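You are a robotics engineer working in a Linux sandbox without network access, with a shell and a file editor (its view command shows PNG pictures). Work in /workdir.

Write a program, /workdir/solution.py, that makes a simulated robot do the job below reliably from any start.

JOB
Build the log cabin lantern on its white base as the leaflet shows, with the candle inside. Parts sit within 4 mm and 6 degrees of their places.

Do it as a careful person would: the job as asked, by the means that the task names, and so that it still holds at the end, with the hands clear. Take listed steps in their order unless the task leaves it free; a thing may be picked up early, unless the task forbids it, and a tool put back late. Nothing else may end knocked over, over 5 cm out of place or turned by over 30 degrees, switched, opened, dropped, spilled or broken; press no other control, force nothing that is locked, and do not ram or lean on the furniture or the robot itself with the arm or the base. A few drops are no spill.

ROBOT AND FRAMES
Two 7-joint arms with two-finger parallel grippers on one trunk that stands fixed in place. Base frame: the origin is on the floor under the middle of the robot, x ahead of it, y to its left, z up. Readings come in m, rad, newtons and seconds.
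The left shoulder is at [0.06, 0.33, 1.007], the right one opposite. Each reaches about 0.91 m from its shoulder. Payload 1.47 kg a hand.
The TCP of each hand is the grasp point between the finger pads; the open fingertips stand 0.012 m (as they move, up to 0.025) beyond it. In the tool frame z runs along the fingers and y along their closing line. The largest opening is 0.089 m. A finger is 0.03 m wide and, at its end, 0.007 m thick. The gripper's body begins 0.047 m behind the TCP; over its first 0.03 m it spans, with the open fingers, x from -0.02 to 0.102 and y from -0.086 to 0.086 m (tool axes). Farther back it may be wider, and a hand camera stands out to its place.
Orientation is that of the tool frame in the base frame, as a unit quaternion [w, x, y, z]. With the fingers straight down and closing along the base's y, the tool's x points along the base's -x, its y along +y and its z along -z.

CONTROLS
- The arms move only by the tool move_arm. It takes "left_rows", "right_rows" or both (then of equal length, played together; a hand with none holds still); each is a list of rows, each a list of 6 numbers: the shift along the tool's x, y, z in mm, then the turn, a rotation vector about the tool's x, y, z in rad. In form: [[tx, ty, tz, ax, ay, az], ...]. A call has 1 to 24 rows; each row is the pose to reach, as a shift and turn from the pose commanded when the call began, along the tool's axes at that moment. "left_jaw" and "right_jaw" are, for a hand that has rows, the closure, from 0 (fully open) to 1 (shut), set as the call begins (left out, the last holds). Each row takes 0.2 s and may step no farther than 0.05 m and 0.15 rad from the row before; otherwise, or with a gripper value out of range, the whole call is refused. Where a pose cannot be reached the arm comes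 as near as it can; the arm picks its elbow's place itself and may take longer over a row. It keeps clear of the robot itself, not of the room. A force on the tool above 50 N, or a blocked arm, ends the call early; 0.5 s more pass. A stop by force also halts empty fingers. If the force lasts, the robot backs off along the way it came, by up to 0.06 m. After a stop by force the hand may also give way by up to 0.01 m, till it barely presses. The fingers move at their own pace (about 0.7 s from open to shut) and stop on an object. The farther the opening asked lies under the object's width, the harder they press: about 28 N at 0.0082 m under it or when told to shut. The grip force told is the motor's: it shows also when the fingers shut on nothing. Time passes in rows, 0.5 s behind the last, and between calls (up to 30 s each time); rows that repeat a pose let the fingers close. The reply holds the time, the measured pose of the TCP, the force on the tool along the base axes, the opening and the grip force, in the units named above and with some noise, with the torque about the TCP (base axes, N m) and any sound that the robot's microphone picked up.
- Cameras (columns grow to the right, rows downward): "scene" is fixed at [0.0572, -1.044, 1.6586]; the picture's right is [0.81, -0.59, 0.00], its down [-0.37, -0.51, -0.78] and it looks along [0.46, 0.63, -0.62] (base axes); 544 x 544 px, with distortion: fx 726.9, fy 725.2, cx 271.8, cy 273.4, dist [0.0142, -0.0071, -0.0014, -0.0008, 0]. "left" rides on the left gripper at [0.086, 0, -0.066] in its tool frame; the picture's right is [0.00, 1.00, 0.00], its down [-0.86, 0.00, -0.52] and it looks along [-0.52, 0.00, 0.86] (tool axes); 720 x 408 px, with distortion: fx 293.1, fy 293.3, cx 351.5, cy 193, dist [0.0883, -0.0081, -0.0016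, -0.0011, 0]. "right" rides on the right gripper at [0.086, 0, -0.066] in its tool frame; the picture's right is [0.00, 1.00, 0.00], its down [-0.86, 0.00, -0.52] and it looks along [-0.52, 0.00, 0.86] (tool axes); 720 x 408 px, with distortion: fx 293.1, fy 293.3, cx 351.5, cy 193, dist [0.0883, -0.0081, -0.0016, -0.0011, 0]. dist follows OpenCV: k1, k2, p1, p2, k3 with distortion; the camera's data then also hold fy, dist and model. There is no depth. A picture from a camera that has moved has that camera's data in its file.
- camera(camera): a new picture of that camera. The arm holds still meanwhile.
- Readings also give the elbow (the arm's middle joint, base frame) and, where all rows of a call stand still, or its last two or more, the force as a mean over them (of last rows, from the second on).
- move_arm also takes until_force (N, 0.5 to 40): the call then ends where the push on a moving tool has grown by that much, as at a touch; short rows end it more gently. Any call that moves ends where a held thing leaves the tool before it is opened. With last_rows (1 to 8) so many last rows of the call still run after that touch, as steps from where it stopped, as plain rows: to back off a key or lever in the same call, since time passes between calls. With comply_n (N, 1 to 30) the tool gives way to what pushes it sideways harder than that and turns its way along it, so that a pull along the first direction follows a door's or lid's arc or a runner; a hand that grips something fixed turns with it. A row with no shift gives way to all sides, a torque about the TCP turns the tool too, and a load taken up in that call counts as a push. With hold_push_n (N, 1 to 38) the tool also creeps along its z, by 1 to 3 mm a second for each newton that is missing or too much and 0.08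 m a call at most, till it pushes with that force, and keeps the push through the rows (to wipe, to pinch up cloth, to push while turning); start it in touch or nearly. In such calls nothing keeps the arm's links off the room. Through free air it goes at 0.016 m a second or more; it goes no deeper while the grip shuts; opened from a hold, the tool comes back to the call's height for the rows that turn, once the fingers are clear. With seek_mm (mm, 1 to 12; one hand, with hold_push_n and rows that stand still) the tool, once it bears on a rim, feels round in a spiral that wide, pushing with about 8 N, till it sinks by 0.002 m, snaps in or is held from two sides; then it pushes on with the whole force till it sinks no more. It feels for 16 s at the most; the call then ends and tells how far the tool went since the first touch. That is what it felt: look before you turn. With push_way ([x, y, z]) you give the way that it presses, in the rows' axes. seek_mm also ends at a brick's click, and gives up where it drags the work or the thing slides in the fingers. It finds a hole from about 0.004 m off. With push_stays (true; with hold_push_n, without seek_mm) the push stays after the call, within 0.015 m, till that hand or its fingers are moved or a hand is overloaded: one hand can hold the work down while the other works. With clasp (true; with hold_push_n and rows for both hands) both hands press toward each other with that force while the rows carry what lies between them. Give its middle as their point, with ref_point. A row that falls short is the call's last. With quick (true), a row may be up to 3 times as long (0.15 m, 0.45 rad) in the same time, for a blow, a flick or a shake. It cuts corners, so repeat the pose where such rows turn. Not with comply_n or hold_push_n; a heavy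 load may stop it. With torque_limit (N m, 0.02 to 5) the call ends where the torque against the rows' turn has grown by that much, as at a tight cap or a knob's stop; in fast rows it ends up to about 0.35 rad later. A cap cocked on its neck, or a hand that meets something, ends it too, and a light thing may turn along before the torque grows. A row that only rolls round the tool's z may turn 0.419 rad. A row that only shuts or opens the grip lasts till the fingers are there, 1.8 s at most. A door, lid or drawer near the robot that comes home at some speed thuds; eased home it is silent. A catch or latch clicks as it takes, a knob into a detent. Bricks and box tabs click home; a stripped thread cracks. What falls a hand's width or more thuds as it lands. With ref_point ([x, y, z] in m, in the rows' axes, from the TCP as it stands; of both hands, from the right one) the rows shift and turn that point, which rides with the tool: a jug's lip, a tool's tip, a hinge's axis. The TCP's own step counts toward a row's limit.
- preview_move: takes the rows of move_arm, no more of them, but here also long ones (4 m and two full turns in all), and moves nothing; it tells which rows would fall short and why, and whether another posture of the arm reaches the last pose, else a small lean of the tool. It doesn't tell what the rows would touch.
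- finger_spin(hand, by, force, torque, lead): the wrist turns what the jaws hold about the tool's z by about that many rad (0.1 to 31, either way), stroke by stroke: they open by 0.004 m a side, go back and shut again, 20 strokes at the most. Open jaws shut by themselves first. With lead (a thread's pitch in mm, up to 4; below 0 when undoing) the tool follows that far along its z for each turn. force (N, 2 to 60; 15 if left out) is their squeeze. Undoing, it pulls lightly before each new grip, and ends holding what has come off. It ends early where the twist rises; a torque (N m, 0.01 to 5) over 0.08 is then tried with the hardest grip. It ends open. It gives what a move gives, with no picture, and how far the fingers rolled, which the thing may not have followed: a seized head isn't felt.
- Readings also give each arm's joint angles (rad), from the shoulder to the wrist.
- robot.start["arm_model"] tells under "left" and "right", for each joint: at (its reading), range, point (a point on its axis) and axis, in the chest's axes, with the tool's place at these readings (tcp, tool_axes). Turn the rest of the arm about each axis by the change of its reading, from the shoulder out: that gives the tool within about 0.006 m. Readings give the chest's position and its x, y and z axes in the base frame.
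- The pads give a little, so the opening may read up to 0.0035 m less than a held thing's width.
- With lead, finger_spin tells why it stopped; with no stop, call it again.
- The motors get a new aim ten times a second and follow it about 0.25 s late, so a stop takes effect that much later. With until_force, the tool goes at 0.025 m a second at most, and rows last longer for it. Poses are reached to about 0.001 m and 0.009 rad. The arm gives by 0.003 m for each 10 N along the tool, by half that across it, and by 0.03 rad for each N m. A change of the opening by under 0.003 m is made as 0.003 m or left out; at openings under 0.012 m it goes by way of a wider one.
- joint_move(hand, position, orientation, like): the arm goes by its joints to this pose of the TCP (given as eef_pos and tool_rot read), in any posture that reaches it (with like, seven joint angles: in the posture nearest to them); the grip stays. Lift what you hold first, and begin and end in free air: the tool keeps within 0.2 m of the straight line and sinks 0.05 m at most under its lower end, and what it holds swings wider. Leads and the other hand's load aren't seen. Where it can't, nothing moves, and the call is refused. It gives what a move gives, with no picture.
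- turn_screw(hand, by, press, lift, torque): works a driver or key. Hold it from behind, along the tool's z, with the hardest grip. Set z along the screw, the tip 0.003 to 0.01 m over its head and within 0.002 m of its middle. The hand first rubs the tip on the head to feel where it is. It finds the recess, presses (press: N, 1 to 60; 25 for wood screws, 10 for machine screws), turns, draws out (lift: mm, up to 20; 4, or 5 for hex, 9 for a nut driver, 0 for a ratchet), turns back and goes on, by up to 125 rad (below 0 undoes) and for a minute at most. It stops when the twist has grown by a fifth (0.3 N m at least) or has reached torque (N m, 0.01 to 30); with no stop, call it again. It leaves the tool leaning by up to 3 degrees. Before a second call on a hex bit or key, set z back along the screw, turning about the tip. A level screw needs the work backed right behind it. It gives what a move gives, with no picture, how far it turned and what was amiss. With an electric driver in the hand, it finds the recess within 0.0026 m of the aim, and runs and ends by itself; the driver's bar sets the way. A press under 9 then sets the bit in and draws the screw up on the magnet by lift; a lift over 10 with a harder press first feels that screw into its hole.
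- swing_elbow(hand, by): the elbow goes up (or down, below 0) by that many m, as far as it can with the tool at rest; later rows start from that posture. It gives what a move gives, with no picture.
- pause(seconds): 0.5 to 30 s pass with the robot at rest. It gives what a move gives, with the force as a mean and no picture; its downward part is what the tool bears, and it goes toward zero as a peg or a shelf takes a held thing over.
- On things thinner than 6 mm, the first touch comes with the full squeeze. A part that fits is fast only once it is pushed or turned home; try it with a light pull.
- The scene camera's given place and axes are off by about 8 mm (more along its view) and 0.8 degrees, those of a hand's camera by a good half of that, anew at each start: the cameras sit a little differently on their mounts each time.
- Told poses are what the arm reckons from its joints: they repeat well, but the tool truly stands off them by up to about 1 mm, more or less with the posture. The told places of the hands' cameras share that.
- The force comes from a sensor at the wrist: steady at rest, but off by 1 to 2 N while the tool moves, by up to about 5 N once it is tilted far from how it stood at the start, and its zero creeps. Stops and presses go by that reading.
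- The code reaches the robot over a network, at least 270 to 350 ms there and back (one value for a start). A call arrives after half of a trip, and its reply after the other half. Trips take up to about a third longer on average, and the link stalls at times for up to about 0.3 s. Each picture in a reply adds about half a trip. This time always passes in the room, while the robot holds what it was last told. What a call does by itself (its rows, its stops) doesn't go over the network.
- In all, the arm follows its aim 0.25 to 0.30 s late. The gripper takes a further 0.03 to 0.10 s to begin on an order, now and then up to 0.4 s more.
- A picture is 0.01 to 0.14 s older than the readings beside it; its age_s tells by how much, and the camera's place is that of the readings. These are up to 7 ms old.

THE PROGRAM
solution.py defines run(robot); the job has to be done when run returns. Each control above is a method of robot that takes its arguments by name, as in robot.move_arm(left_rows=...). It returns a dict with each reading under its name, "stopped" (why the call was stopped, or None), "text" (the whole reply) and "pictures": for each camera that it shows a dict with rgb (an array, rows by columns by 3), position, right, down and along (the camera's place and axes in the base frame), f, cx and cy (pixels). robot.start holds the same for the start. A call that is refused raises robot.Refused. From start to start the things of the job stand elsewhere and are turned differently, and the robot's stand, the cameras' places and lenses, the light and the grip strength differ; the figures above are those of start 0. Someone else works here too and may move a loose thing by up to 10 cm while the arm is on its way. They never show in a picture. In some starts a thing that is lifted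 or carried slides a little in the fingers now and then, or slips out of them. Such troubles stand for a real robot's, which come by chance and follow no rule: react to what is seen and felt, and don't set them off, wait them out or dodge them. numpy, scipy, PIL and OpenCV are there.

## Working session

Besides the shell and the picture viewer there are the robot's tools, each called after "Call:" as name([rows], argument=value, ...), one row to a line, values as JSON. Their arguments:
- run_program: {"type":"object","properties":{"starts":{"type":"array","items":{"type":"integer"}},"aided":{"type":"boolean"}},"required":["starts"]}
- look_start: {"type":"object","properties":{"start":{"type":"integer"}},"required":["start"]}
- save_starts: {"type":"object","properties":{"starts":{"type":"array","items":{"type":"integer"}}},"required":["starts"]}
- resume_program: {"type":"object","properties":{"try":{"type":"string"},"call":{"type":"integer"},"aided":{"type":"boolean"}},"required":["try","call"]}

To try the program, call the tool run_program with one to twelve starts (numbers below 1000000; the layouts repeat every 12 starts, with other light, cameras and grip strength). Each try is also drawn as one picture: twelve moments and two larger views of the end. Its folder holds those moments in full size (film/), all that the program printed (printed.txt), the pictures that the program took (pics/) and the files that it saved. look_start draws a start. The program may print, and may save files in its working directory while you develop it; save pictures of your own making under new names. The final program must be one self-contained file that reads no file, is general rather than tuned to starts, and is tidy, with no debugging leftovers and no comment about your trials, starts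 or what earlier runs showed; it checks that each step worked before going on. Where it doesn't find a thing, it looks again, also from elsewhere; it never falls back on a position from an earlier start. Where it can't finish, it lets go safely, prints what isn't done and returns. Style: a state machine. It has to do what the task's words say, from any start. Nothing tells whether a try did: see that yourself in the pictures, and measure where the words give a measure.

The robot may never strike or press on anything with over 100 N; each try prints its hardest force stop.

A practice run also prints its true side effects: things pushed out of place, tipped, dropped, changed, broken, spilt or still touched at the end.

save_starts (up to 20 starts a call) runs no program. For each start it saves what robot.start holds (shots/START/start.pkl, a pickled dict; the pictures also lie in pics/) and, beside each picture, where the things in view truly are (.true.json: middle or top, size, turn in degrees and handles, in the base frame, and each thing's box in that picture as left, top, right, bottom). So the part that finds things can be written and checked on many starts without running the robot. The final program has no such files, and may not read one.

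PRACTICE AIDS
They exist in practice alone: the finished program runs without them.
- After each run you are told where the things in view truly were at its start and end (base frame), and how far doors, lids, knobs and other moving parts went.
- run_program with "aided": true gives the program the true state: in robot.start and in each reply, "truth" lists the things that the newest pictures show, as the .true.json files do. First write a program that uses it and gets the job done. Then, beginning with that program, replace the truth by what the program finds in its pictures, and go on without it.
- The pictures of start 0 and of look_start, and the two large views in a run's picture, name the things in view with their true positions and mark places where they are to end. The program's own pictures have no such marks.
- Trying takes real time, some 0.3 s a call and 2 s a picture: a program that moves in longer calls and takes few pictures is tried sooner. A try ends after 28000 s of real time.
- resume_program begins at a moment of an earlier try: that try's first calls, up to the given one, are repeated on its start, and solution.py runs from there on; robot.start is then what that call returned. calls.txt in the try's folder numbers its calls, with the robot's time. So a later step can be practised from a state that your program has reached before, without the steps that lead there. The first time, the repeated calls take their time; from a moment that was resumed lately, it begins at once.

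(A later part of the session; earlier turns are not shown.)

```bash
cd /workdir; cat src/d_chain.py src/e_picture.py
```

```text
# --------------------------------------------------------------------------------------
# The robot's body: the hand's solids and the postures of an arm
# --------------------------------------------------------------------------------------

WIDEST = 88.8
CAMERA = pose((86, 0, -66)) @ turn(EY, -31.08) @ turn(EZ, 90)


def fingertip(opening):
    """How far the fingertips stand beyond the TCP; the fingers swing on links."""
    return np.sqrt(64.7 ** 2 - (opening / 2 - 5.5) ** 2) - 39.7


@lru_cache(maxsize=None)
def hand_solids(opening):
    """The hand in the tool frame; the fingers' six solids come first."""
    tip, y = fingertip(opening), opening / 2
    link = [(y + 2, tip - 38), (y + 17, tip - 43), (y + 36, tip - 57),
            (y + 52 - opening / 10, tip - 62 - opening / 5), (50, -90), (min(y + 2, 20), -52)]
    finger = [box((-15, 15), (y, y + 7), (tip - 40, tip)),
              box((-9, 9), (y + 7, y + 12.5), (tip - 42, tip - 9)),
              np.array([(x, y, z) for x in (-14, 14) for y, z in link])]
    body = np.vstack([box((-x, x), (-y, y), [z]) for x, y, z in
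                      ((22, 42, -47), (28, 53, -60), (35, 53, -120), (39, 44, -160))])
    camera = apply(CAMERA, box((-15, 15), (-15, 15), (-31, 0)))
    bracket = np.vstack([box((28, 40), (-8, 8), (-135, -112)), box((80, 90), (-8, 8), (-95, -84))])
    return [Solid(points, BLACK) for points in
            [part * [1, side, 1] for part in finger for side in (-1, 1)]
            + [body, camera, bracket, box((-57, -28), (-18, 18), (-127, -78)),
               turned([(53, -160), (48, -297)], sides=10)]]


@lru_cache(maxsize=None)
def hand_shape(opening):
    return Shape(hand_solids(opening))


def about_axis(axis, angles):
    return Rotation.from_rotvec(np.outer(angles, axis)).as_matrix()


class Chain:
    """An arm whose joints, at zero readings, alternate between the chest's z and y axes."""

    def __init__(self, model, chest, side):
        self.range, self.side = np.array(model["range"]), side
        self.points, self.axes, carry = [], [], chest
        for point, axis, reading in zip(1000 * np.array(model["point"]), model["axis"], model["at"]):
            self.points.append(apply(carry, point))
            self.axes.append(carry[:3, :3] @ unit(np.array(axis)))
            carry = carry @ pose(point) @ turn(axis, -np.degrees(reading)) @ pose(-point)
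        self.tool = carry @ pose(1000 * np.array(model["tcp"]), np.array(model["tool_axes"]).T)
        self.signs = np.sign(np.sum(self.axes, axis=1))
        self.shoulder = self.points[1]
        self.upper, self.fore = self.points[3] - self.shoulder, self.points[5] - self.points[3]
        self.wrist = apply(inverse(self.tool), self.points[5])
        self.length = np.linalg.norm(self.upper) + np.linalg.norm(self.fore)

    def place(self, joints):
        """The tool's pose, the elbow and the wrist at these joint angles."""
        carry, points = np.eye(4), []
        for point, axis, angle in zip(self.points, self.axes, joints):
            points.append(apply(carry, point))
            carry = carry @ pose(point) @ turn(axis, np.degrees(angle)) @ pose(-point)
        return carry @ self.tool, points[3], points[5]

    def spare(self, tools):
        """About how much farther the arm could stretch than these tool poses need."""
        way = tools[..., :3, 3] + self.wrist[2] * tools[..., :3, 2] - self.shoulder
        along = np.sum(way * tools[..., :3, 2], -1)
        across = np.sqrt(np.maximum(np.sum(way * way, -1) - along ** 2, 0))
        return self.length - np.hypot(along, across - np.hypot(*self.wrist[:2]))

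    def postures(self, tool):
        """Joint angles that reach the pose, with each one's elbow swing and spare length."""
        last = np.tile(np.radians(np.arange(-168, 168.1, 1.5)), 2)
        branch = np.repeat([-1, 1], len(last) // 2)
        hand = tool[:3, :3] @ self.tool[:3, :3].T @ about_axis(EZ, -last)
        way = tool[:3, 3] + hand @ (self.points[5] - self.tool[:3, 3]) - self.shoulder
        span, line = np.linalg.norm(way, axis=1), unit(way)
        a, b = np.linalg.norm(self.upper), np.linalg.norm(self.fore)
        bend = np.arccos(np.clip((span ** 2 - a * a - b * b) / (2 * a * b), -1, 1))
        elbow = bend + np.arctan2(*self.upper[::2]) - np.arctan2(*self.fore[::2])
        slant = np.arctan2(*self.upper[::2]) + np.arctan2(b * np.sin(bend), a + b * np.cos(bend))
        hinge = hand[:, :, 1]
        share = np.sum(hinge * line, 1)
        across = hinge - share[:, None] * line
        cosine = -share / np.tan(elbow - slant) / np.maximum(np.linalg.norm(across, axis=1), 1e-9)
        sine = branch * np.sqrt(np.maximum(1 - cosine ** 2, 0))
        inward = cosine[:, None] * unit(across) + sine[:, None] * np.cross(line, unit(across))
        upper = np.stack([inward, np.cross(line, inward), line], 2) @ about_axis(EY, -slant)
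        wrist = (upper @ about_axis(EY, elbow)).transpose(0, 2, 1) @ hand
        joints = self.signs * np.c_[
            np.arctan2(upper[:, 1, 2], upper[:, 0, 2]), np.arccos(np.clip(upper[:, 2, 2], -1, 1)),
            np.arctan2(upper[:, 2, 1], -upper[:, 2, 0]), elbow, np.arctan2(-wrist[:, 0, 1], wrist[:, 1, 1]),
            np.arctan2(-wrist[:, 2, 0], wrist[:, 2, 2]), last]
        outward = self.side * unit(np.cross(EZ, line))
        swing = np.degrees(np.arctan2(-np.sum(inward * outward, 1), -inward[:, 2] / np.hypot(*line.T[:2])))
        real = (np.abs(cosine) <= 1) & (span < self.length - 3)
        real &= np.all((joints > self.range[:, 0] + 0.1) & (joints < self.range[:, 1] - 0.1), axis=1)
        return joints[real], swing[real], (self.length - span)[real]

    def posture(self, tool, near=None, weight=0.0):
        """The easiest posture for the pose and its strain; (None, inf) where there is none.

        With `near`, the way from those joint angles counts too, by that weight.
        """
        joints, swing, spare = self.postures(tool)
        if not len(joints):
            return None, np.inf
        margin = np.minimum(joints - self.range[:, 0], self.range[:, 1] - joints)
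        strain = ((swing - 30) / 50) ** 2 + stretch(spare) + (np.maximum(0.6 - margin, 0) ** 2).sum(1) * 8
        strain += 15 * np.maximum(0.5 - joints[:, 5], 0) ** 2 + 4 * np.maximum(0.4 - joints[:, 1], 0) ** 2
        strain += np.maximum(np.abs(joints[:, 4]) - 1.8, 0) ** 2
        best = np.argmin(strain if near is None else strain + weight * np.sum((joints - near) ** 2, 1))
        return joints[best], strain[best]


def stretch(spare):
    """The strain of an arm that has so little length to spare."""
    return (np.maximum(30 - spare, 0) / 14) ** 2


# --------------------------------------------------------------------------------------
# Pictures, and fitting the parts' edges to them
# --------------------------------------------------------------------------------------

TABLE = 740.0
WORK_AREA = np.array([(500, -620), (1000, -620), (1000, 560), (500, 560)])
WIDE_REACH = 7  # pixels; farther than this, edges are sought by colour instead of by contrast


def within(points, polygon, margin=0):
    """Which points lie, seen from above, that far inside an anticlockwise convex polygon."""
    outward = unit((np.roll(polygon, -1, 0) - polygon)[:, ::-1] * [1.0, -1.0])
    return np.all(points[..., :2] @ outward.T < np.sum(polygon * outward, 1) - margin, axis=-1)


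@lru_cache(maxsize=None)
def pixel_rays(lens, height, width):
    """The rays of every second pixel, in the camera's frame, with z = 1."""
    fx, fy, cx, cy, *distortion = lens
    grid = np.mgrid[0:height:2, 0:width:2][::-1].reshape(2, -1).T.astype(float)
    flat = cv2.undistortPoints(grid[:, None], np.array([[fx, 0, cx], [0, fy, cy], [0, 0, 1]]),
                               np.array(distortion))[:, 0]
    return np.c_[flat, np.ones(len(flat))].reshape((height + 1) // 2, -1, 3)


def told_tool(data):
    """The tool's pose that goes with a hand camera's picture, as the robot reckons it."""
    u, _, v = np.linalg.svd(np.c_[data["right"], data["down"], data["along"]])
    return pose(1000 * np.array(data["position"]), u @ v) @ inverse(CAMERA)


class Picture:
    """A hand camera's picture.

    `tool` and `mount` are guesses of the hand's pose and of how the camera sits off its
    place on it; `robot` lists (guess, solids) of the robot's parts that may be in view.
    """

    def __init__(self, data, tool, mount, robot):
        self.smooth = cv2.GaussianBlur(data["rgb"].astype(np.float32), (0, 0), 0.6)
        self.size = self.smooth.shape[:2]
        self.lens = (data["f"], data.get("fy", data["f"]), data["cx"], data["cy"], *data.get("dist", [0] * 5))
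        self.tool, self.mount, self.robot = tool, mount, robot
        self.odds = None

    @cached_property
    def grain(self):
        """Edge directions as double angles, near full length where the edge is clear."""
        across, down = (cv2.Sobel(self.smooth, -1, *order, scale=1 / 8) for order in ((1, 0), (0, 1)))
        tensor = cv2.GaussianBlur(np.dstack([(across * across).sum(2), (down * down).sum(2),
                                             (across * down).sum(2)]), (0, 0), 0.9)
        xx, yy, xy = tensor.transpose(2, 0, 1)
        return np.dstack([xx - yy, 2 * xy]) / (xx + yy + 60)[..., None]

    @property
    def pose(self):
        return self.tool.pose @ self.mount.local @ CAMERA

    @property
    def rays(self):
        return pixel_rays(self.lens, *self.size)

    def project(self, points):
        """Pixels of points given in the camera's frame, and which of them are in view."""
        fx, fy, cx, cy, k1, k2, p1, p2, k3 = self.lens
        depth = np.maximum(points[..., 2], 1)
        x, y = points[..., 0] / depth, points[..., 1] / depth
        r = np.minimum(x * x + y * y, 4)
        gain = 1 + r * (k1 + r * (k2 + r * k3))
        u = fx * (x * gain + 2 * p1 * x * y + p2 * (r + 2 * x * x)) + cx
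        v = fy * (y * gain + 2 * p2 * x * y + p1 * (r + 2 * y * y)) + cy
        inside = (depth > 20) & (u > 3) & (u < self.size[1] - 4) & (v > 3) & (v < self.size[0] - 4)
        return np.stack([u, v], -1), inside

    def pixels(self, points):
        return self.project(apply(inverse(self.pose), points))

    def ground(self, height):
        """Where the rays of every second pixel meet the level plane at this height."""
        rays = self.rays @ self.pose[:3, :3].T
        return self.pose[:3, 3] + rays * (height - self.pose[2, 3]) / np.minimum(rays[..., 2:], -0.01)

    def read_colours(self, things):
        """Sets the odds (-1 to 1) of each colour at every second pixel, judged against the grey mat."""
        logs = np.log(cv2.GaussianBlur(self.smooth, (0, 0), 0.8)[::2, ::2] + 4)
        bare = (self.render(things)[1] == MAT) & (np.ptp(logs, axis=2) < 0.3) & (logs[..., 1] > 3.8)
        near, glaring = bare & within(self.ground(TABLE), WORK_AREA), logs[..., 0] > np.log(248)
        logs -= np.median(logs[near if near.sum() > 300 else bare | (bare.sum() < 300)], axis=0)
        red, blue, light = logs[..., 0] - logs[..., 1], logs[..., 2] - logs[..., 1], logs.mean(2)
        red = np.where(glaring, np.maximum(red, -0.55 * blue), red)
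        grey = np.minimum(0.11 - np.abs(red), 0.12 - np.abs(blue))
        mat = (bare & (grey > 0) & (np.abs(light) < 0.35)).astype(np.float32)
        lighter = light - cv2.GaussianBlur(light * mat, (0, 0), 14) / (cv2.GaussianBlur(mat, (0, 0), 14) + 0.01)
        brown = red + blue - 0.12 * light
        margins = {MAT: [grey, (0.25 - np.abs(lighter)) / 2],
                   WHITE: [0.15 - np.abs(red), blue + 0.1, (light - 0.3) / 3],
                   PALE: [red - 0.16, -brown, 0.55 - red],
                   DARK: [red - 0.18, brown, 0.62 - red],
                   RED: [red - 0.55, brown],
                   GREEN: [-0.09 - red],
                   CREAM: [red + 0.06, 0.2 - red, -0.06 - blue, (light + 0.35) / 3],
                   GREY: [grey, np.maximum(lighter - 0.1, -0.03) / 3, (0.65 - light) / 3],
                   BLACK: [(-0.6 - light) / 3]}
        self.odds = np.array([np.clip(np.min(margins[colour], axis=0) / 0.05, -1, 1)
                              for colour in sorted(margins)], np.float32)
        patches = ndimage.label(self.odds[[GREY, CREAM, WHITE]].max(0) > 0)[0]
        self.odds[GREY][(patches > 0) & (np.bincount(patches.ravel())[patches] > 2000)] = -0.2

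    def _solids(self, things):
        """Each solid that can hide something, with its pose in the camera's frame, a margin and its owner."""
        into = inverse(self.pose)
        for place, solids, margin, owner in ([(guess.pose, solids, 1.5, -1) for guess, solids in self.robot]
                                             + [(t.pose, t.shape.solids, -0.08, i) for i, t in enumerate(things)]):
            for solid in solids:
                yield solid, into @ place, margin, owner

    def hidden(self, points, things):
        points = apply(inverse(self.pose), points)
        lengths, ways = np.linalg.norm(points, axis=1), unit(points)
        result = np.zeros(len(points), bool)
        for solid, place, margin, _ in self._solids(things):
            middle = apply(place, solid.middle)
            near = np.flatnonzero(~result & (middle @ middle - (ways @ middle) ** 2 < (solid.radius + 3) ** 2))
            if len(near):
                entry = solid.entry(inverse(place)[:3, 3], ways[near] @ place[:3, :3], margin)
                result[near] = entry < lengths[near] - 0.3
        return result

    def render(self, things):
        """Depth, colour and owner (an index into the things) of what is known, at every second pixel."""
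        depth, colour, owner = (np.full(self.rays.shape[:2], value) for value in (np.inf, MAT, -1))
        for solid, place, margin, index in self._solids(things):
            corners = apply(place, solid.corners)
            if corners[:, 2].max() < 10:
                continue
            outline = self.project(corners)[0] / 2
            low, high = (np.clip(v, 0, 9999).astype(int) for v in (outline.min(0) - 9, outline.max(0) + 10))
            window = np.s_[low[1]:high[1], low[0]:high[0]]
            rays = self.rays[window]
            if rays.size:
                entry = solid.entry(inverse(place)[:3, 3], rays.reshape(-1, 3) @ place[:3, :3],
                                    max(margin, 0.6)).reshape(rays.shape[:2])
                nearer = entry < depth[window]
                depth[window][nearer], colour[window][nearer], owner[window][nearer] = entry[nearer], solid.colour, index
        return depth, colour, owner

    def agreement(self, things):
        """For each thing: the sum of the odds of its colours where it should show, and that area."""
        _, colour, owner = self.render(things)
        shown = (owner >= 0) & (colour != MAT)
        odds = np.take_along_axis(self.odds, colour[None], 0)[0]
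        return np.array([np.bincount(owner[shown], weights, len(things)) for weights in (odds[shown], None)])

    def outlines(self, things, others=()):
        """For each thing, the indices of its edge points that should show."""
        found = []
        for thing in things:
            shape = thing.shape
            way = apply(inverse(thing.pose), self.pose[:3, 3]) - shape.points
            left, right = np.sum(way * shape.left, 1), np.sum(way * shape.right, 1)
            index = np.flatnonzero((left * right < 0) | (shape.sharp & (left > 0) & (right > 0)))
            found.append(index[self.pixels(apply(thing.pose, shape.points[index]))[1]])
        points = np.vstack([apply(t.pose, t.shape.points[i]) for t, i in zip(things, found)])
        hidden = self.hidden(points, [*things, *(t for t in others if t not in things)])
        return [i[~h] for i, h in zip(found, np.split(hidden, np.cumsum([len(i) for i in found])))]

    def match(self, thing, index, reach):
        """Looks across each edge point for the picture's edge.

        Gives the points, how their pixels move across the edge per mm, the offsets found and weights.
        """
        place = thing.pose
        points = apply(place, thing.shape.points[index])
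        pixels = self.pixels(points)[0]
        slopes = np.stack([self.pixels(points + 0.1 * axis)[0] - pixels for axis in np.eye(3)], 2) / 0.1
        along = np.einsum("nij,nj->ni", slopes, thing.shape.tangents[index] @ place[:3, :3].T)
        length, along = np.linalg.norm(along, axis=1), unit(along)
        across = along[:, ::-1] * [1, -1]
        slopes = np.einsum("ni,nij->nj", across, slopes)
        steps = np.arange(-reach - 1, reach + 1.01, 0.5)
        line = pixels[:, None] + steps[:, None] * across[:, None]
        if reach > WIDE_REACH:
            contrast = self._colour_drops(thing, index, line, slopes)
        else:
            profile = sum(cv2.remap(self.smooth, (line + k * along[:, None]).astype(np.float32), None,
                                    cv2.INTER_CUBIC, borderMode=cv2.BORDER_REPLICATE) for k in (-1, 0, 1)) / 3
            contrast = np.linalg.norm(profile[:, 2:] - profile[:, :-2], axis=2)
        steps = steps[2:-2]
        before, here, after = contrast[:, :-2], contrast[:, 1:-1], contrast[:, 2:]
        peaks = np.where((here >= before) & (here > after), np.sqrt(here), 0) * np.exp(-1.2 * (steps / reach) ** 2)
        best = np.arange(len(index)), peaks.argmax(1)
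        bow = np.minimum(before[best] - 2 * here[best] + after[best], -1e-6)
        offsets = steps[best[1]] + 0.25 * np.clip((before[best] - after[best]) / bow, -1, 1)
        weights = np.clip((here[best] - 4) / 10, 0, 1) * (peaks[best] > 0) * np.minimum(1, length / 1.5)
        return points, slopes, offsets, weights

    def _colour_drops(self, thing, index, line, slopes):
        """Along lines across a thing's contour: how sharply its own colour ends there, going outward."""
        shape, into = thing.shape, inverse(thing.pose)
        way = apply(into, self.pose[:3, 3]) - shape.points[index]
        contour = np.sum(way * shape.left[index], 1) * np.sum(way * shape.right[index], 1) < 0
        outward = np.sign(np.sum(slopes @ into[:3, :3].T * (shape.left + shape.right)[index], 1)) * contour
        u, v = np.clip(line / 2 + 0.5, 0, np.array(self.odds.shape[:0:-1]) - 1).astype(int).transpose(2, 0, 1)
        odds = ndimage.gaussian_filter1d(self.odds[shape.edge_colours[index, None], v, u], 4, axis=1)
        return np.maximum(60 * outward[:, None] * (odds[:, :-2] - odds[:, 2:]), 0)


def leverage(frame, points, slopes):
    """How pixels move with a twist of the frame that carries the points."""
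    slopes = slopes @ frame[:3, :3]
    return np.c_[slopes, np.cross(apply(inverse(frame), points), slopes)]


def fit(pictures, things, free, reaches=(5, 3, 2, 1.5, 1.5), others=()):
    """Moves the guesses in `free`, each within about its spread, till the things' edges lie on
    the pictures' edges."""
    columns = {guess: 6 * i + np.arange(6) for i, guess in enumerate(free)}
    origins = {guess: inverse(guess.local if guess.nominal is None else guess.nominal) for guess in free}
    prior = np.concatenate(list(free.values())) ** -2.0
    for turn_number, reach in enumerate(reaches):
        if turn_number % 3 == 0:
            outlines = [picture.outlines(things, others) for picture in pictures]
        normal = np.diag(prior)
        pull = -prior * np.concatenate([to_twist(origins[guess] @ guess.local) for guess in free])
        for picture, indices in zip(pictures, outlines):
            for thing, index in zip(things, indices):
                frames = [(guess, guess.pose, 1) for guess in thing.lineage if guess is not picture.tool]
                frames += [(picture.tool, picture.tool.pose, -1)] * (picture.tool not in thing.lineage)
                frames += [(picture.mount, picture.tool.pose @ picture.mount.local, -1)]
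                frames = [entry for entry in frames if entry[0] in free]
                if len(index) < 5 or not frames:
                    continue
                points, slopes, offsets, weights = picture.match(thing, index, reach)
                weights = weights / (1 + (offsets / (0.3 * reach)) ** 2)
                rows = np.hstack([sign * leverage(frame, points, slopes) for _, frame, sign in frames])
                used = np.concatenate([columns[guess] for guess, _, _ in frames])
                normal[np.ix_(used, used)] += rows.T @ (rows * weights[:, None])
                pull[used] += rows.T @ (weights * offsets)
        step = np.linalg.solve(normal, pull)
        for guess in free:
            guess.local = guess.local @ from_twist(step[columns[guess]])
```

```bash
cd /workdir; cat src/f_search.py src/g_arm.py
```

```text
# --------------------------------------------------------------------------------------
# Finding parts in pictures
# --------------------------------------------------------------------------------------

FARTHEST = 965  # no hand reaches a part whose middle lies farther ahead
LOOK_ALIKES = {"pale log": "short log", "short log": "pale log"}


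def ground_votes(pictures, colour):
    """A grid over the table, and in how many pictures each cell has this colour."""
    cells = np.mgrid[200:1400:4, -1100:1100:4].transpose(1, 2, 0)
    votes = np.zeros(cells.shape[:2], int)
    for picture in pictures:
        pixels, inside = picture.pixels(np.dstack([cells, np.full(votes.shape, TABLE)]))
        u, v = (pixels[inside] / 2).astype(int).T
        votes[inside] += picture.odds[colour, v, u] > 0.5
    return cells, votes


def largest_patch(cells, chosen, counted):
    """The convex outline of the connected patch of chosen cells that has most counted ones."""
    labels, _ = ndimage.label(ndimage.binary_opening(chosen, iterations=2))
    sizes = np.bincount(labels[counted & (labels > 0)], minlength=1)
    if sizes.max() < 300:
        return None
    points = cells[labels == sizes.argmax()]
    return points[ConvexHull(points).vertices]


def find_mat(pictures):
    cells, votes = ground_votes(pictures, MAT)
    return largest_patch(cells, votes > 0, within(cells, WORK_AREA))


def find_leaflet(pictures, mat, known):
    """The leaflet, from the foot of the cream patch that hides the mat in every picture."""
    cells, cream = ground_votes(pictures, CREAM)
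    hidden = (ground_votes(pictures, MAT)[1] < cream / 2) & within(cells, mat)
    outline = largest_patch(cells, ndimage.binary_closing(hidden, iterations=3), cream > 0)
    if outline is None:
        return None
    outline = cv2.approxPolyDP(outline[:, None].astype(np.int32), 10, True)[:, 0]
    sides = np.roll(outline, -1, 0) - outline
    foot = sides[:, 1].argmin()
    slant = np.degrees(np.arctan2(sides[foot, 0], -sides[foot, 1]))
    leaflet = Thing("leaflet", pose((*(outline[foot] + sides[foot] / 2), TABLE)) @ turn(EZ, slant))
    places = np.array([leaflet.pose @ pose(y * EY) for y in range(-200, 201, 4)])
    leaflet.put(places[Search(pictures, known).colour_score(leaflet.shape, places, 2500)[0].argmax()])
    fit(pictures, [leaflet], {leaflet: spread((10, 10, 0.1), (0.1, 0.1, 3))}, (12, 8, 5, 4, 3), known)
    return leaflet


def find_base(pictures, mat):
    search = Search(pictures, [])
    for _ in range(4):
        bases = [Thing("base", place) for place in search.propose("base", lambda p: within(p, mat), "upright")]
        bases += [Thing("base", base.pose @ turn(EZ, 180)) for base in bases]
        for base in bases:
            fit(pictures, [base], {base: spread((20, 20, 0.1), (0.02, 0.02, 10))}, (30, 30, 20, 12, 8, 6))
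        scores = [search.colour_score(base.shape, base.pose[None], 600)[0][0] for base in bases]
        if max(scores, default=0) > 0.55:
            return bases[np.argmax(scores)]
    return None


def cells_of(points):
    """The cells of a height map that lie under the points."""
    return tuple(np.clip((points[..., i] + 800 * i) // 2, 0, 799).astype(int) for i in (0, 1))


def height_map(things):
    heights = np.full((800, 800), TABLE)
    for thing in things:
        points = apply(thing.pose, np.vstack([thing.shape.skin, thing.shape.points]))
        np.maximum.at(heights, cells_of(points), points[:, 2])
    return heights


def at_rest(thing, others):
    """Whether the table and the other things bear a thing that lies like this."""
    points = apply(thing.pose, thing.shape.cloud)
    gaps = points[:, 2] - TABLE
    for other in others:
        if np.linalg.norm(other.middle - thing.middle) < other.shape.radius + thing.shape.radius:
            gaps = np.minimum(gaps, other.shape.distance(apply(inverse(other.pose), points)))
    contacts = points[gaps < max(gaps.min(), 0) + 1.5] - apply(thing.pose, thing.shape.skin.mean(0))
    return abs(gaps.min()) < 4.5 and (contacts @ circle(1, 0).T).max(0).min() > -5


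def find_mount(picture):
    """Sets how far the camera is shifted on its hand, from the open fingers in its picture."""
    fingers = Thing("fingers", picture.tool.pose, Shape(hand_solids(WIDEST)[:4]))
    robot, picture.robot = picture.robot, []
    fit([picture], [fingers], {picture.mount: spread(4, 0.01)}, (40, 30, 20, 12, 8, 4, 3))
    picture.robot, picture.mount.nominal = robot, picture.mount.local


class Search:
    """Judges poses of a part against pictures, given the other things that are known."""

    def __init__(self, pictures, known):
        self.pictures, self.known = pictures, list(known)
        self.drawn = [picture.render(known)[:2] for picture in pictures]
        self.chance = np.random.default_rng(len(known))

    def add(self, thing):
        self.known.append(thing)
        for picture, (depth, colour) in zip(self.pictures, self.drawn):
            new_depth, new_colour, _ = picture.render([thing])
            colour[new_depth < depth] = new_colour[new_depth < depth]
            np.minimum(depth, new_depth, out=depth)

    def colour_score(self, shape, poses, count=160):
        """How well each pose's skin matches unexplained colour, and how many views' worth of it shows.

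        Grey stands out from the mat only where it faces up.
        """
        skin, facing, colours = shape.skin[:count], shape.facing[:count], shape.colours[:count]
        total, seen = np.zeros((2, len(poses)))
        for picture, (depth, colour) in zip(self.pictures, self.drawn):
            into = (inverse(picture.pose) @ poses).astype(np.float32)
            middles = into[:, :3, :3] @ shape.middle + into[:, :3, 3]
            near = np.flatnonzero(np.all(np.abs(middles[:, :2]) < middles[:, 2:] * [1.2, 0.7] + shape.radius, 1))
            turns = into[near, :3, :3].transpose(0, 2, 1)
            points = skin.astype(np.float32) @ turns + into[near, None, :3, 3]
            area = np.maximum(-np.sum(facing.astype(np.float32) @ turns * unit(points), 2), 0)
            area *= (colours != GREY) | (poses[near, 2, :3] @ facing.T > 0.4)
            pixels, inside = picture.project(points)
            u, v = np.where(inside[..., None], pixels / 2 + 0.5, 0).astype(int).transpose(2, 0, 1)
            gap, odds = depth[v, u] - points[..., 2], picture.odds[colours, v, u]
            odds = np.where(colour[v, u] == colours, np.where(gap < 6, -0.5, np.minimum(odds, 0.4)), odds)
            share = area * inside * (gap > -4) / (area.sum(1, keepdims=True) + 1e-6)
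            total[near] += np.sum(share * odds, 1)
            seen[near] += share.sum(1)
        return total / (seen + 0.15), seen

    @staticmethod
    def _lay(shape, poses, relief):
        """Raises or lowers each pose till the part touches the height map.

        Gives the poses, and by how far each one's middle overhangs what would bear it.
        """
        points = shape.cloud[::len(shape.cloud) // 300 + 1] @ poses[:, :3, :3].transpose(0, 2, 1)
        gaps = points[..., 2] + poses[:, 2:3, 3] - relief[cells_of(points + poses[:, None, :3, 3])]
        poses = poses.copy()
        poses[:, 2, 3] -= gaps.min(1)
        points -= (poses[:, :3, :3] @ shape.skin.mean(0))[:, None]
        slack = 6 * (gaps - gaps.min(1, keepdims=True))
        borne = np.min([(points @ way - slack).max(1) for way in circle(1, 0, sides=12)], axis=0)
        return poses, np.maximum(-borne - 5, 0)

    def _scatter(self, kind, count, lying):
        """Random poses that put a point of the part on a pixel of its colour."""
        shape, chance, rays = shape_of(kind), self.chance, []
        for picture, (depth, colour) in zip(self.pictures, self.drawn):
            spots = (picture.odds[shape.colour] > 0.6) & (colour != BLACK) & (colour != shape.colour)
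            spots &= (colour == MAT) | (lying == "piled")
            ways = picture.rays[ndimage.binary_erosion(spots)] @ picture.pose[:3, :3].T
            rays.append(np.c_[np.tile(picture.pose[:3, 3], (len(ways), 1)), ways][ways[:, 2] < -0.2])
        rays = np.vstack(rays)
        if not len(rays):
            return np.zeros((0, 4, 4))
        eyes, ways = np.split(chance.choice(rays, count), 2, axis=1)
        poses = from_twists(chance.uniform(0, 2 * np.pi, (count, 1)) * np.r_[0, 0, 0, EZ])
        if lying == "piled":
            tilts = chance.normal(size=(count, 6)) * spread(0, (40, 40, 0)) * chance.random((count, 1)) ** 2
            poses = poses @ from_twists(tilts)
        if lying != "upright":
            fallen = chance.random(count) < (0.6 if lying == "piled" else 1)
            poses[fallen] = poses[fallen] @ chance.choice(rests_of(kind), fallen.sum())
        poses[:, 2, 3] += TABLE + (lying == "piled") * 160 * chance.random(count) ** 1.5
        anchors = chance.choice(shape.skin[shape.colours == shape.colour], count)
        anchors = np.einsum("nij,nj->ni", poses[:, :3, :3], anchors) + poses[:, :3, 3]
        poses[:, :3, 3] += eyes + ways * (anchors[:, 2:] - eyes[:, 2:]) / ways[:, 2:] - anchors
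        return poses

    def propose(self, kind, allowed, lying, count=4):
        """The best few distinct poses by colour, among those whose middles `allowed` accepts.

        A part may be sought lying "upright" or "fallen" on the table, or "piled" on anything.
        """
        shape, piled = shape_of(kind), lying == "piled"
        relief = ndimage.grey_erosion(ndimage.grey_closing(height_map(self.known), 5), 2) if piled else None

        def judge(poses, samples):
            poses, overhangs = self._lay(shape, poses, relief) if piled else (poses, 0)
            middles = poses[:, :3, :3] @ shape.middle + poses[:, :3, 3]
            refused = ~allowed(middles) | (middles[:, 0] > FARTHEST)
            return poses, self.colour_score(shape, poses, samples)[0] - overhangs / 200 - refused

        poses = self._scatter(kind, 200000 if piled else 20000, lying)
        middles = poses[:, :3, :3] @ shape.middle + poses[:, :3, 3]
        chosen = allowed(middles) & (middles[:, 0] < FARTHEST)
        if piled:
            highest = ndimage.maximum_filter(relief, int(shape.radius))[cells_of(middles)]
            chosen &= highest > np.maximum(middles[:, 2] - 40, TABLE)
        poses = poses[chosen][:{"upright": 700, "fallen": 1500, "piled": 12000}[lying]]
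        if not len(poses):
            return []
        poses, scores = judge(poses, 80)
        freedom = np.r_[1, 1, 0, np.array([2 * piled, 2 * piled, 1]) / shape.radius] * np.sqrt(shape.radius / 80)
        for size, keep in ((14, 24), (12, 20), (10, 16), (7, 12), (5, 8), (3, 5), (2, 3), (1.2, 2)) * (1 + piled):
            poses = self._distinct(shape, poses, scores, (keep + count) * (1 + 2 * piled))
            moves = from_twists((self.chance.normal(size=(len(poses), 16, 6)) * size * freedom
                                 * (np.arange(16) > 0)[:, None]).reshape(-1, 6))
            poses = np.repeat(poses, 16, axis=0)
            middles = poses[:, :3, :3] @ shape.middle + poses[:, :3, 3]
            moves[:, :3, 3] += middles - np.einsum("nij,nj->ni", moves[:, :3, :3], middles)
            poses, scores = judge(moves @ poses, 160)
        return list(self._distinct(shape, poses[scores > 0.05], scores[scores > 0.05], count))

    @staticmethod
    def _distinct(shape, poses, scores, count):
        poses = poses[np.argsort(-scores)]
        marks = np.c_[poses[:, :3, :3] @ shape.middle + poses[:, :3, 3], 25 * poses[:, 2, :3] * [1, 0, 1]]
        chosen, left = [], np.arange(len(poses))
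        while len(left) and len(chosen) < count:
            chosen.append(left[0])
            left = left[np.linalg.norm(marks[left] - marks[left[0]], axis=1) > 6 + shape.radius / 4]
        return poses[chosen]

    def align(self, thing, sizes, pivot=None):
        """Moves a thing, by up to about twice these sizes of twist about a pivot, onto edges and colour."""
        shape, views = thing.shape, []
        pivot = pose(shape.middle) if pivot is None else pivot
        for picture in self.pictures:
            index = picture.outlines([thing], self.known)[0]
            lengthwise = np.abs(shape.tangents[index, 0]) > 0.999
            index = np.r_[index[lengthwise][:50], index[~lengthwise][:70]]
            if len(index) > 10:
                ends = apply(thing.pose, shape.points[index] + 0.5 * np.array([[[0]], [[1]]]) * shape.tangents[index])
                x, y = unit(np.diff(picture.pixels(ends)[0], axis=0)[0]).T
                views.append((picture, shape.points[index], np.c_[y * y - x * x, -2 * x * y]))
        if not views:
            return
        twists = np.zeros((1, 6))
        for scale, children, keep in ((1, 500, 12), (0.4, 30, 8), (0.2, 30, 4), (0.1, 30, 2), (0.04, 40, 1)):
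            steps = self.chance.normal(size=(len(twists), children, 6)) * (np.arange(children) > 0)[:, None]
            twists = (twists[:, None] + steps * scale * sizes).reshape(-1, 6)
            poses = thing.pose @ pivot @ from_twists(twists) @ inverse(pivot)
            edges = 0
            for picture, points, directions in views:
                into = inverse(picture.pose) @ poses
                pixels = picture.project(points @ into[:, :3, :3].transpose(0, 2, 1) + into[:, None, :3, 3])[0]
                edges += np.sum(cv2.remap(picture.grain, pixels.astype(np.float32), None, cv2.INTER_LINEAR)
                                * directions, axis=(1, 2))
            scores = edges / sum(len(view[1]) for view in views) + 0.7 * self.colour_score(shape, poses)[0]
            scores -= 0.006 * np.sum((twists / np.maximum(sizes, 1e-6)) ** 2, 1)
            best = np.argsort(-scores)[:keep]
            twists = twists[best]
        thing.put(poses[best[0]])

    def settle(self, thing, lying):
        """Sharpens a rough pose and gives its support."""
        if lying == "piled":
            self.align(thing, spread(3, (10, 3, 3)))
        elif lying == "upright":
            self.align(thing, spread((4, 2, 0), (0, 0, 2)))
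        else:
            self.align(thing, spread(1.5, (6, 1.5, 1.5)))
        sizes = spread((2, 2, 0.2), (0.1, 0.1, 2)) if lying == "upright" else spread(1.5, (8, 2, 2))
        fit(self.pictures, [thing], {thing: sizes}, (3, 2, 1.5), self.known)
        return self.support(thing)

    def collect(self, kinds, allowed, lying, bar, hints=()):
        """Finds as many as it can of the listed kinds, best supported first, and adds them to the known.

        Where there are hints, only poses near those are tried.
        """
        pool = [Thing(hint.kind, hint.pose) for hint in hints] or [
            Thing(kind, place) for kind in dict.fromkeys(kinds)
            for place in self.propose(kind, allowed, lying, kinds.count(kind) + 2)]
        supports = {thing: self.settle(thing, lying) for thing in pool}
        supports.update({hint: self.support(hint) for hint in hints})
        wanted, found = list(kinds), []
        for thing in sorted(supports, key=lambda t: -supports[t].worth):
            if not (supports[thing].clears(bar - 0.1) and self.support(thing).clears(bar - 0.1)):
                continue
            rivals = {thing: self.support(thing)}
            if LOOK_ALIKES.get(thing.kind) in wanted:
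                for x in (-20, 20):
                    rival = Thing(LOOK_ALIKES[thing.kind], thing.pose @ pose(x * EX))
                    rivals[rival] = self.settle(rival, lying)
            if lying == "upright":
                rivals = {t: s for t, s in rivals.items() if allowed(apply(t.pose, 0.9 * t.shape.corners)).all()}
            else:
                rivals = {t: s for t, s in rivals.items() if at_rest(t, self.known)}
            best = max(rivals, key=lambda t: rivals[t].worth, default=None)
            if best and best.kind in wanted and rivals[best].clears(bar):
                wanted.remove(best.kind)
                found.append(best)
                self.add(best)
        return found

    def support(self, thing):
        """The share of its edges that the pictures bear out, its colour score, and how much of it shows."""
        hits, counts = np.zeros(2), np.zeros(2)
        for picture in self.pictures:
            index = picture.outlines([thing], self.known)[0]
            if len(index) > 5:
                _, _, offsets, weights = picture.match(thing, index, 2)
                lengthwise = (np.abs(thing.shape.tangents[index, 0]) > 0.999).astype(int)
                hits += np.bincount(lengthwise, np.minimum(2 * weights, 1) * (np.abs(offsets) < 0.9), 2)
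                counts += np.bincount(lengthwise, minlength=2)
        share = np.min((hits + 10 * hits.sum() / (counts.sum() + 10)) / (counts + 10))
        colour, seen = self.colour_score(thing.shape, thing.pose[None], 600)
        return Support(share, colour[0], seen[0])


@dataclass
class Support:
    edges: float
    colour: float
    seen: float

    @property
    def worth(self):
        return self.edges + 0.5 * self.colour

    def clears(self, bar):
        return self.edges >= bar - 0.1 and self.worth >= bar + 0.2 and self.seen > 0.3

    @property
    def absent(self):
        return self.seen > 0.2 and self.worth < 0.5


# --------------------------------------------------------------------------------------
# An arm
# --------------------------------------------------------------------------------------


def line_of(start, end, step):
    """Poses from just after the start to the end, at most a step (mm) and 7 degrees apart."""
    distance, angle = apart(start, end)
    count = int(max(distance / step, angle / 7)) + 1
    return [between(start, end, (i + 1) / count) for i in range(count)]


class Arm:
    """`tool` is a guess carried by the told pose, so that pictures can correct it."""

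    def __init__(self, robot, name):
        start, self.side = robot.start, 1 if name == "left" else -1
        chest = pose(1000 * np.array(start["chest position"]), np.array(start["chest axes"]).T)
        self.robot, self.name = robot, name
        self.chain = Chain(start["arm_model"][name], chest, self.side)
        self.park = pose((450, 450 * self.side, 980)) @ turn(EX, 180)
        self.tool, self.mount, self.grip = Guess(), Guess(nominal=np.eye(4)), Guess()
        self._read(start)

    def _read(self, reply):
        def reading(name):
            return np.array(reply[f"{self.name}_{name}"], float)

        rotation = Rotation.from_quat(np.roll(reading("tool_rot"), -1)).as_matrix()
        self._stand(pose(1000 * reading("eef_pos"), rotation))
        self.joints, self.force = reading("joint angles"), reading("force")
        self.opening = min(1000 * float(reading("grip_width")), WIDEST)
        return reply["stopped"]

    def _stand(self, told):
        self.tool = self.grip.carrier = Guess(self.tool.local, Guess(told), nominal=np.eye(4))

    def follow(self, poses, opening=None, **options):
        """Takes the tool through the poses. Gives why it was stopped, or None."""
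        if opening is not None:
            options[f"{self.name}_jaw"] = float(np.clip(1 - opening / WIDEST, 0, 1))
        for first in range(0, len(poses), 24):
            rows = [to_twist(inverse(self.tool.pose) @ place).tolist() for place in poses[first:first + 24]]
            stopped = self._read(self.robot.move_arm(**{f"{self.name}_rows": rows}, **options))
            if stopped:
                return stopped
        return None

    def go(self, place, step=20, opening=None, **options):
        return self.follow(line_of(self.tool.pose, place, step), opening, **options)

    def set_opening(self, opening):
        return self.follow([self.tool.pose], opening)

    def swing(self, joints):
        """Goes to a posture by the joints; where that is refused, the tool takes the same way by rows."""
        place = self.chain.place(joints)[0]
        quaternion = np.roll(Rotation.from_matrix(place[:3, :3]).as_quat(), 1)
        try:
            reply = self.robot.joint_move(hand=self.name, position=(place[:3, 3] / 1000).tolist(),
                                          orientation=quaternion.tolist(), like=joints.tolist())
        except self.robot.Refused:
            places = [self.tool.pose] + [self.chain.place(q)[0] for q in np.linspace(self.joints, joints, 9)[1:]]
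            return self.follow([p for a, b in zip(places, places[1:]) for p in line_of(a, b, 35)])
        self.tool = Guess()
        return self._read(reply)

    def look(self, other):
        data = self.robot.camera(camera=self.name)["pictures"][self.name]
        self._stand(told_tool(data))
        return Picture(data, self.tool, self.mount, [(self.tool, hand_solids(round(self.opening))[:6]),
                                                     (other.tool, hand_solids(round(other.opening)))])

    def body(self):
        return Thing("hand", self.tool.pose, hand_shape(round(self.opening)))

    def view(self, eye, target, yaw):
        """The tool's pose that puts the camera at the eye, looking at the target."""
        along = unit(np.subtract(target, eye))
        right = unit(np.cross(along, turn(EZ, yaw)[:3, 0]))
        return pose(eye, np.c_[right, np.cross(along, right), along]) @ inverse(CAMERA)
```

```bash
cd /workdir; cat src/h_plan.py
```

```text
# --------------------------------------------------------------------------------------
# Planning: free ways for the arm, and transfers of a part
# --------------------------------------------------------------------------------------

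PLAY = 9  # how much wider than a part the fingers open to take it or let it go
LIFT = 40
SAG = {"gable": 30, "tree": 18, "ridge": 10}  # how far a part can slide down and still be held


class Room:
    """The table and some things on it, as obstacles."""

    FAR = 40.0

    def __init__(self, things):
        self.clouds = [apply(thing.pose, thing.shape.cloud) for thing in things]
        self.middles = np.array([thing.middle for thing in things]).reshape(-1, 3)
        self.radii = np.array([thing.shape.radius for thing in things])

    def _near(self, middles, radii, limit):
        spans = np.linalg.norm(self.middles[:, None] - middles, axis=2) - self.radii[:, None] - radii
        return np.vstack([np.zeros((0, 3))] + [self.clouds[i] for i in np.flatnonzero(spans.min(1) < limit)])

    def gap(self, place, solids, limit=FAR, table=True):
        """The least distance from the solids, at this pose, to anything; at most the limit."""
        middles, radii = np.array([s.middle for s in solids]), np.array([s.radius for s in solids])
        corners = np.vstack([s.corners for s in solids])
        points = apply(inverse(place), self._near(apply(place, middles), radii, limit))
        points = points[np.all((points > corners.min(0) - limit) & (points < corners.max(0) + limit), 1)]
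        least = min(limit, apply(place, corners)[:, 2].min() - TABLE) if table else limit
        for solid in solids:
            close = points[np.sum((points - solid.middle) ** 2, 1) < (solid.radius + max(least, 0)) ** 2]
            least = min(least, solid.distance(close).min(initial=limit))
        return least

    def forearm_gap(self, elbow, wrist):
        middles = np.linspace(wrist, elbow, 8)
        points = self._near(middles, np.full(8, 60), self.FAR)[::4]
        spans = np.linalg.norm(points[:, None] - middles, axis=2)
        return min(spans.min(initial=np.inf), middles[:, 2].min() - TABLE) - 60


class Router:
    """Finds postures to pass through, by the joints, with the hand and its load clear of the room."""

    LEVERS = np.array([700, 700, 450, 450, 330, 330, 130])

    def __init__(self, room, arm, load=None, margin=18):
        self.room, self.chain, self.margin = room, arm.chain, margin
        self.hand, self.load = hand_solids(round(arm.opening)), load
        self.in_hand = load and inverse(arm.tool.pose) @ load.pose

    def gap(self, joints):
        tool, elbow, wrist = self.chain.place(joints)
        gaps = [self.room.gap(tool, self.hand), self.room.forearm_gap(elbow, wrist)]
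        if self.load:
            gaps += [self.room.gap(shifted(tool @ self.in_hand, -sag * EZ), self.load.shape.solids)
                     for sag in {0, SAG.get(self.load.kind, 0)}]
        return min(gaps)

    def length(self, start, end):
        """The farthest that any point of the hand can go between two postures."""
        return np.abs(end - start) @ self.LEVERS

    def clear(self, start, end):
        """Whether the way keeps the margin; near an end it may be as close as that end is."""
        length, done = self.length(start, end) + 1, 0
        first, last = self.gap(start), self.gap(end)
        while done < length:
            needed = min(self.margin, first + 0.04 * done, last + 0.04 * (length - done)) - 2
            room = self.gap(start + (end - start) * done / length) - needed
            if room < 0:
                return False
            done += 12 + 1.5 * room
        return True

    def withdrawn(self, joints, lowest):
        """Free postures near this one, with the tool raised over that height and drawn toward the shoulder."""
        tool, found = self.chain.place(joints)[0], []
        inward = unit((self.chain.shoulder - tool[:3, 3]) * [1, 1, 0])
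        for rise, pull in itertools.product((30, 60, 100, 160, 250), (0, 80, 170)):
            high = shifted(tool, max(lowest + rise - tool[2, 3], 0) * EZ + pull * inward)
            high = shifted(high, max(14 - self.chain.spare(high), 0) * 1.3 * inward)
            posture = self.chain.posture(high, joints, 6)[0]
            if posture is not None and self.length(joints, posture) > 20 and self.gap(posture) > self.margin:
                found.append(posture)
        return found

    def route(self, start, end):
        """The postures to go through, the end included; None where no way was found."""
        if self.clear(start, end):
            return [end]
        lowest = min(self.chain.place(joints)[0][2, 3] for joints in (start, end))
        ups, downs = ([[]] + [[q] for q in self.withdrawn(joints, lowest)] for joints in (start, end))
        ways = [[start, *up, *down, end] for up in ups for down in downs][1:]
        known = {}
        for way in sorted(ways, key=lambda way: sum(200 + self.length(a, b) for a, b in zip(way, way[1:]))):
            for a, b in sorted(zip(way, way[1:]), key=lambda leg: self.length(*leg)):
                if (id(a), id(b)) not in known:
                    known[id(a), id(b)] = self.clear(a, b)
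                if not known[id(a), id(b)]:
                    break
            else:
                return way[1:]
        return None


@dataclass
class Access:
    """How a hand gets to a part's place: the tool's pose there, and the poses and postures
    in free air from which it comes and to which it goes, empty and loaded."""

    tool: np.ndarray
    strain: float
    empty: np.ndarray
    empty_joints: np.ndarray
    loaded: np.ndarray
    loaded_joints: np.ndarray
    aloft: bool


@dataclass
class Transfer:
    planner: "Planner"
    part: Thing
    arm: Arm
    hold: np.ndarray
    width: float
    pick: Access
    goal: np.ndarray
    drop: Access
    cost: float


def cheapest(plans):
    return min(filter(None, plans), key=lambda plan: plan.cost, default=None)


class Planner:
    """Plans transfers of one part among the other things, unlike those that have failed.

    The part is not laid down near the point `shun`.
    """

    def __init__(self, arms, part, others, mat, failed, shun=None):
        self.arms, self.part, self.others, self.mat, self.failed = arms, part, others, mat, failed
        self.room, self.shun = Room(others), shun

    @staticmethod
    def rough_costs(arm, places, holds):
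        """For each place and hold: the strain by reach and view alone; inf where the table is in the way."""
        tools = places[:, None] @ holds.tools
        lowest = np.empty(tools.shape[:2])
        for width in np.unique(holds.widths):
            corners = np.vstack([s.corners for s in hand_solids(round(width))[:4] + hand_solids(round(width))[6:8]])
            rows = tools[:, holds.widths == width, 2]
            lowest[:, holds.widths == width] = (rows[..., :3] @ corners.T).min(-1) + rows[..., 3]
        spare = arm.chain.spare(tools)
        costs = stretch(spare) + (np.maximum(70 - tools[..., 2, :3] @ CAMERA[:3, 3], 0) / 30) ** 2
        return np.where((spare > 6) & (lowest > TABLE + 0.3), costs, np.inf)

    def access(self, arm, place, hold, width, near=None, aloft=False):
        """None where the hand cannot take or leave the part at this place with this hold."""
        tool, hand = place @ hold, hand_solids(round(min(width + PLAY, WIDEST)))
        room = Room([Thing(self.part.kind, place)])
        if self.room.gap(tool, hand[:4], 9) < (8 if aloft else 0.2) or room.gap(tool, hand[4:], 6) < 3:
            return None
        leeway = self.room.gap(tool, hand[4:], 16)
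        if leeway < (12 if aloft else 4):
            return None
        joints, strain = arm.chain.posture(tool, near, 0.15)
        if joints is None or self.room.forearm_gap(*arm.chain.place(joints)[1:]) < 10:
            return None
        lift = 0 if aloft else LIFT + SAG.get(self.part.kind, 0)
        loaded = shifted(tool, lift * EZ)
        loaded_joints, loaded_strain = arm.chain.posture(loaded, joints, 10)
        if loaded_joints is None or np.abs(loaded_joints - joints).max() > 0.6:
            return None
        if min(self.room.gap(shifted(tool, share * lift * EZ), hand, 3) for share in (0.25, 0.6, 1)) < 1:
            return None
        upward, wanted = unit(EZ - tool[2, 1] * tool[:3, 1]), 25 if aloft else 12
        for way in (-tool[:3, 2],) if aloft else (upward, unit(upward - tool[:3, 2]), -tool[:3, 2]):
            for distance in range(10, 120, 10):
                empty = shifted(tool, distance * way)
                gap = min(r.gap(empty, hand, wanted + 2) for r in (room, self.room))
                if gap < 1.5 or gap > wanted:
                    break
            empty_joints, empty_strain = arm.chain.posture(empty, joints, 10) if gap > wanted else (None, 0)
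            if empty_joints is not None and np.abs(empty_joints - joints).max() < 0.6:
                strain = max(strain, loaded_strain, empty_strain) + ((16 - leeway) / 5) ** 2
                return Access(tool, strain, empty, empty_joints, loaded, loaded_joints, aloft)
        return None

    def best(self, start, goals, extras, holds, vet=lambda transfer, index: 0.0, aloft=(False, False), arms=None):
        """The cheapest transfer from the start to one of the goals, each of which has an extra cost.

        `vet` gives the further cost of a transfer that has been found to the goal of that index.
        `aloft` tells whether the start and the goals are places in the air.
        """
        options, arms = [], arms or self.arms
        for number, arm in enumerate(arms):
            at_start = self.rough_costs(arm, start[None], holds)[0] + holds.costs
            for failure in (plan for plan in self.failed if plan.arm is arm):
                tools = start @ holds.tools
                near = np.linalg.norm(tools[:, :3, 3] - failure.pick.tool[:3, 3], axis=1) < 50
                at_start += 3 * (near & (np.sum(tools[:, :3, :3] * failure.pick.tool[:3, :3], (1, 2)) > 2.8))
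            usable = np.argsort(at_start)[:np.isfinite(at_start).sum()]
            turns = np.arccos(np.clip((np.sum(goals[:, :3, :3] * start[:3, :3], (1, 2)) - 1) / 2, -1, 1))
            costs = self.rough_costs(arm, goals, holds.only(usable)) + at_start[usable]
            costs += (extras + 0.1 * turns ** 2)[:, None]
            goal, hold = np.nonzero(np.isfinite(costs))
            options.append(np.c_[costs[goal, hold], np.full(len(goal), number), goal, usable[hold]])
        options = np.vstack(options)
        picks, misses, best, checks = {}, Counter(), None, 800
        for cost, *indices in options[np.argsort(options[:, 0])]:
            number, goal, index = map(int, indices)
            arm, hold, width = arms[number], holds.tools[index], holds.widths[index]
            if checks < 0 or (best and cost > best.cost - 0.3):
                break
            if (number, index) not in picks:
                picks[number, index], checks = self.access(arm, start, hold, width, None, aloft[0]), checks - 0.3
            pick = picks[number, index]
            if pick is None or misses[number, index] > 40:
                continue
            drop, checks = self.access(arm, goals[goal], hold, width, pick.loaded_joints, aloft[1]), checks - 1
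            misses[number, index] += 1
            if drop:
                cost += 0.5 * (pick.strain + drop.strain)
                cost += 0.1 * np.abs(pick.loaded_joints - drop.loaded_joints).max() ** 2
                transfer = Transfer(self, self.part, arm, hold, width, pick, goals[goal], drop, cost)
                if best is None or cost < best.cost:
                    transfer.cost += vet(transfer, goal)
                if transfer.cost < (best.cost if best else np.inf):
                    best, checks = transfer, min(checks, 100)
        return best

    def direct(self, start, seat):
        holds, goals = holds_at(self.part.kind, start), seat @ symmetries_of(self.part.kind)
        return self.best(start, goals, np.zeros(len(goals)), holds.only(holds.exact))

    def free_places(self, rest, near):
        """Some poses on the mat, of the part lying like this, with room round them; and their costs."""
        room = 2 * ndimage.distance_transform_edt(height_map(self.others) <= TABLE)
        spots, places, costs = box(range(520, 800, 20), range(-600, 601, 20), [TABLE]), [], []
        for yaw in range(0, 360, 30):
            lying = turn(EZ, yaw) @ rest
            points = spots[:, None] + apply(lying, self.part.shape.skin[:60])
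            gaps = room[cells_of(points)].min(1)
            cost = np.linalg.norm(spots - near, axis=1) / 300 + np.maximum(60 - gaps, 0) / 25
            cost[(gaps < 22) | ~within(points, self.mat, 25).all(1)] = np.inf
            if self.shun is not None:
                cost += 3 * (np.linalg.norm(spots - self.shun, axis=1) < 220)
            for _ in range(6):
                if np.isfinite(cost.min()):
                    places.append(shifted(lying, spots[cost.argmin()]))
                    costs.append(cost.min())
                    cost[np.linalg.norm(spots - spots[cost.argmin()], axis=1) < 70] = np.inf
        return np.array(places).reshape(-1, 4, 4), np.array(costs)

    @cached_property
    def upright_places(self):
        return self.free_places(np.eye(4), self.part.middle)

    def aside(self):
        """A transfer that sets the part upright on a free place of the mat."""
        return self.best(self.part.pose, *self.upright_places, holds_at(self.part.kind, self.part.pose))

    def nearer(self):
        """A transfer that lays the part, as it lies now, where it is easier to reach."""
        start, rests = self.part.pose, rests_of(self.part.kind)
        rest = rests[np.argmax(rests[:, 2, :3] @ start[2, :3])]
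        places, extras = self.free_places(rest, (600, start[1, 3], TABLE))
        return self.best(start, places, 3 * extras, holds_at(self.part.kind, start))

    def taken_over(self, taker, place, hand):
        """A transfer out of another hand, which holds the part at this place, to the mat."""
        planner = Planner([taker], self.part, self.others + [hand], self.mat, self.failed)
        return planner.best(place, *self.upright_places, holds_of(self.part.kind), aloft=(True, False))

    def handed(self):
        """A transfer to a place in the air, from which the other hand can set the part upright on the mat."""
        start, shape, plans = self.part.pose, self.part.shape, []
        for giver, taker in itertools.permutations(self.arms):
            def vet(first, _):
                hand = Thing("hand", first.drop.tool, hand_shape(round(first.width)))
                second = self.taken_over(taker, first.goal, hand)
                return second.cost if second else np.inf

            places = np.array([pose(spot) @ turn(EX, tilt * giver.side) @ turn(EZ, yaw) @ pose(-shape.middle)
                               for spot in box((570, 630), (-200, 0, 200), (870, 920, 980))
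                               for tilt in (0, 35, 70) for yaw in range(0, 360, 30)])
            places = places[[self.room.gap(place, shape.solids, 50) > 45 for place in places]]
            extras = (places[:, 2, :3] @ shape.middle + places[:, 2, 3] - 870) / 80
            plans.append(self.best(start, places, extras, holds_at(self.part.kind, start), vet, (False, True), [giver]))
        return cheapest(plans)

    def staged(self, seat, spare_seats):
        """A transfer to a place (on the mat, or a spare seat) from which the part can go to its seat."""
        kind, start = self.part.kind, self.part.pose
        twins = symmetries_of(kind)
        places, extras = self.upright_places
        if len(spare_seats):
            places = np.vstack([places] + [place @ twins for place in spare_seats])
            extras = np.r_[extras, np.zeros(len(places) - len(extras))]
        onward = np.full(len(places), np.inf)
        holds = holds_of(kind).only(holds_of(kind).exact)
        for arm in self.arms:
            at_seat = self.rough_costs(arm, seat @ twins, holds).min(0) + holds.costs
            usable = np.argsort(at_seat)[:400]
            for twin in twins[::len(twins) // 2] if kind in ROUND else twins:
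                costs = self.rough_costs(arm, places @ twin, holds.only(usable)) + at_seat[usable]
                onward = np.minimum(onward, costs.min(1, initial=np.inf))
        places, extras, onward = (array[np.isfinite(onward)] for array in (places, extras, onward))

        @lru_cache(maxsize=None)
        def further(index):
            second = self.direct(places[index], seat)
            return second.cost - onward[index] if second else np.inf

        return self.best(start, places, 3 + extras + onward, holds_at(kind, start), lambda _, index: further(index))
```

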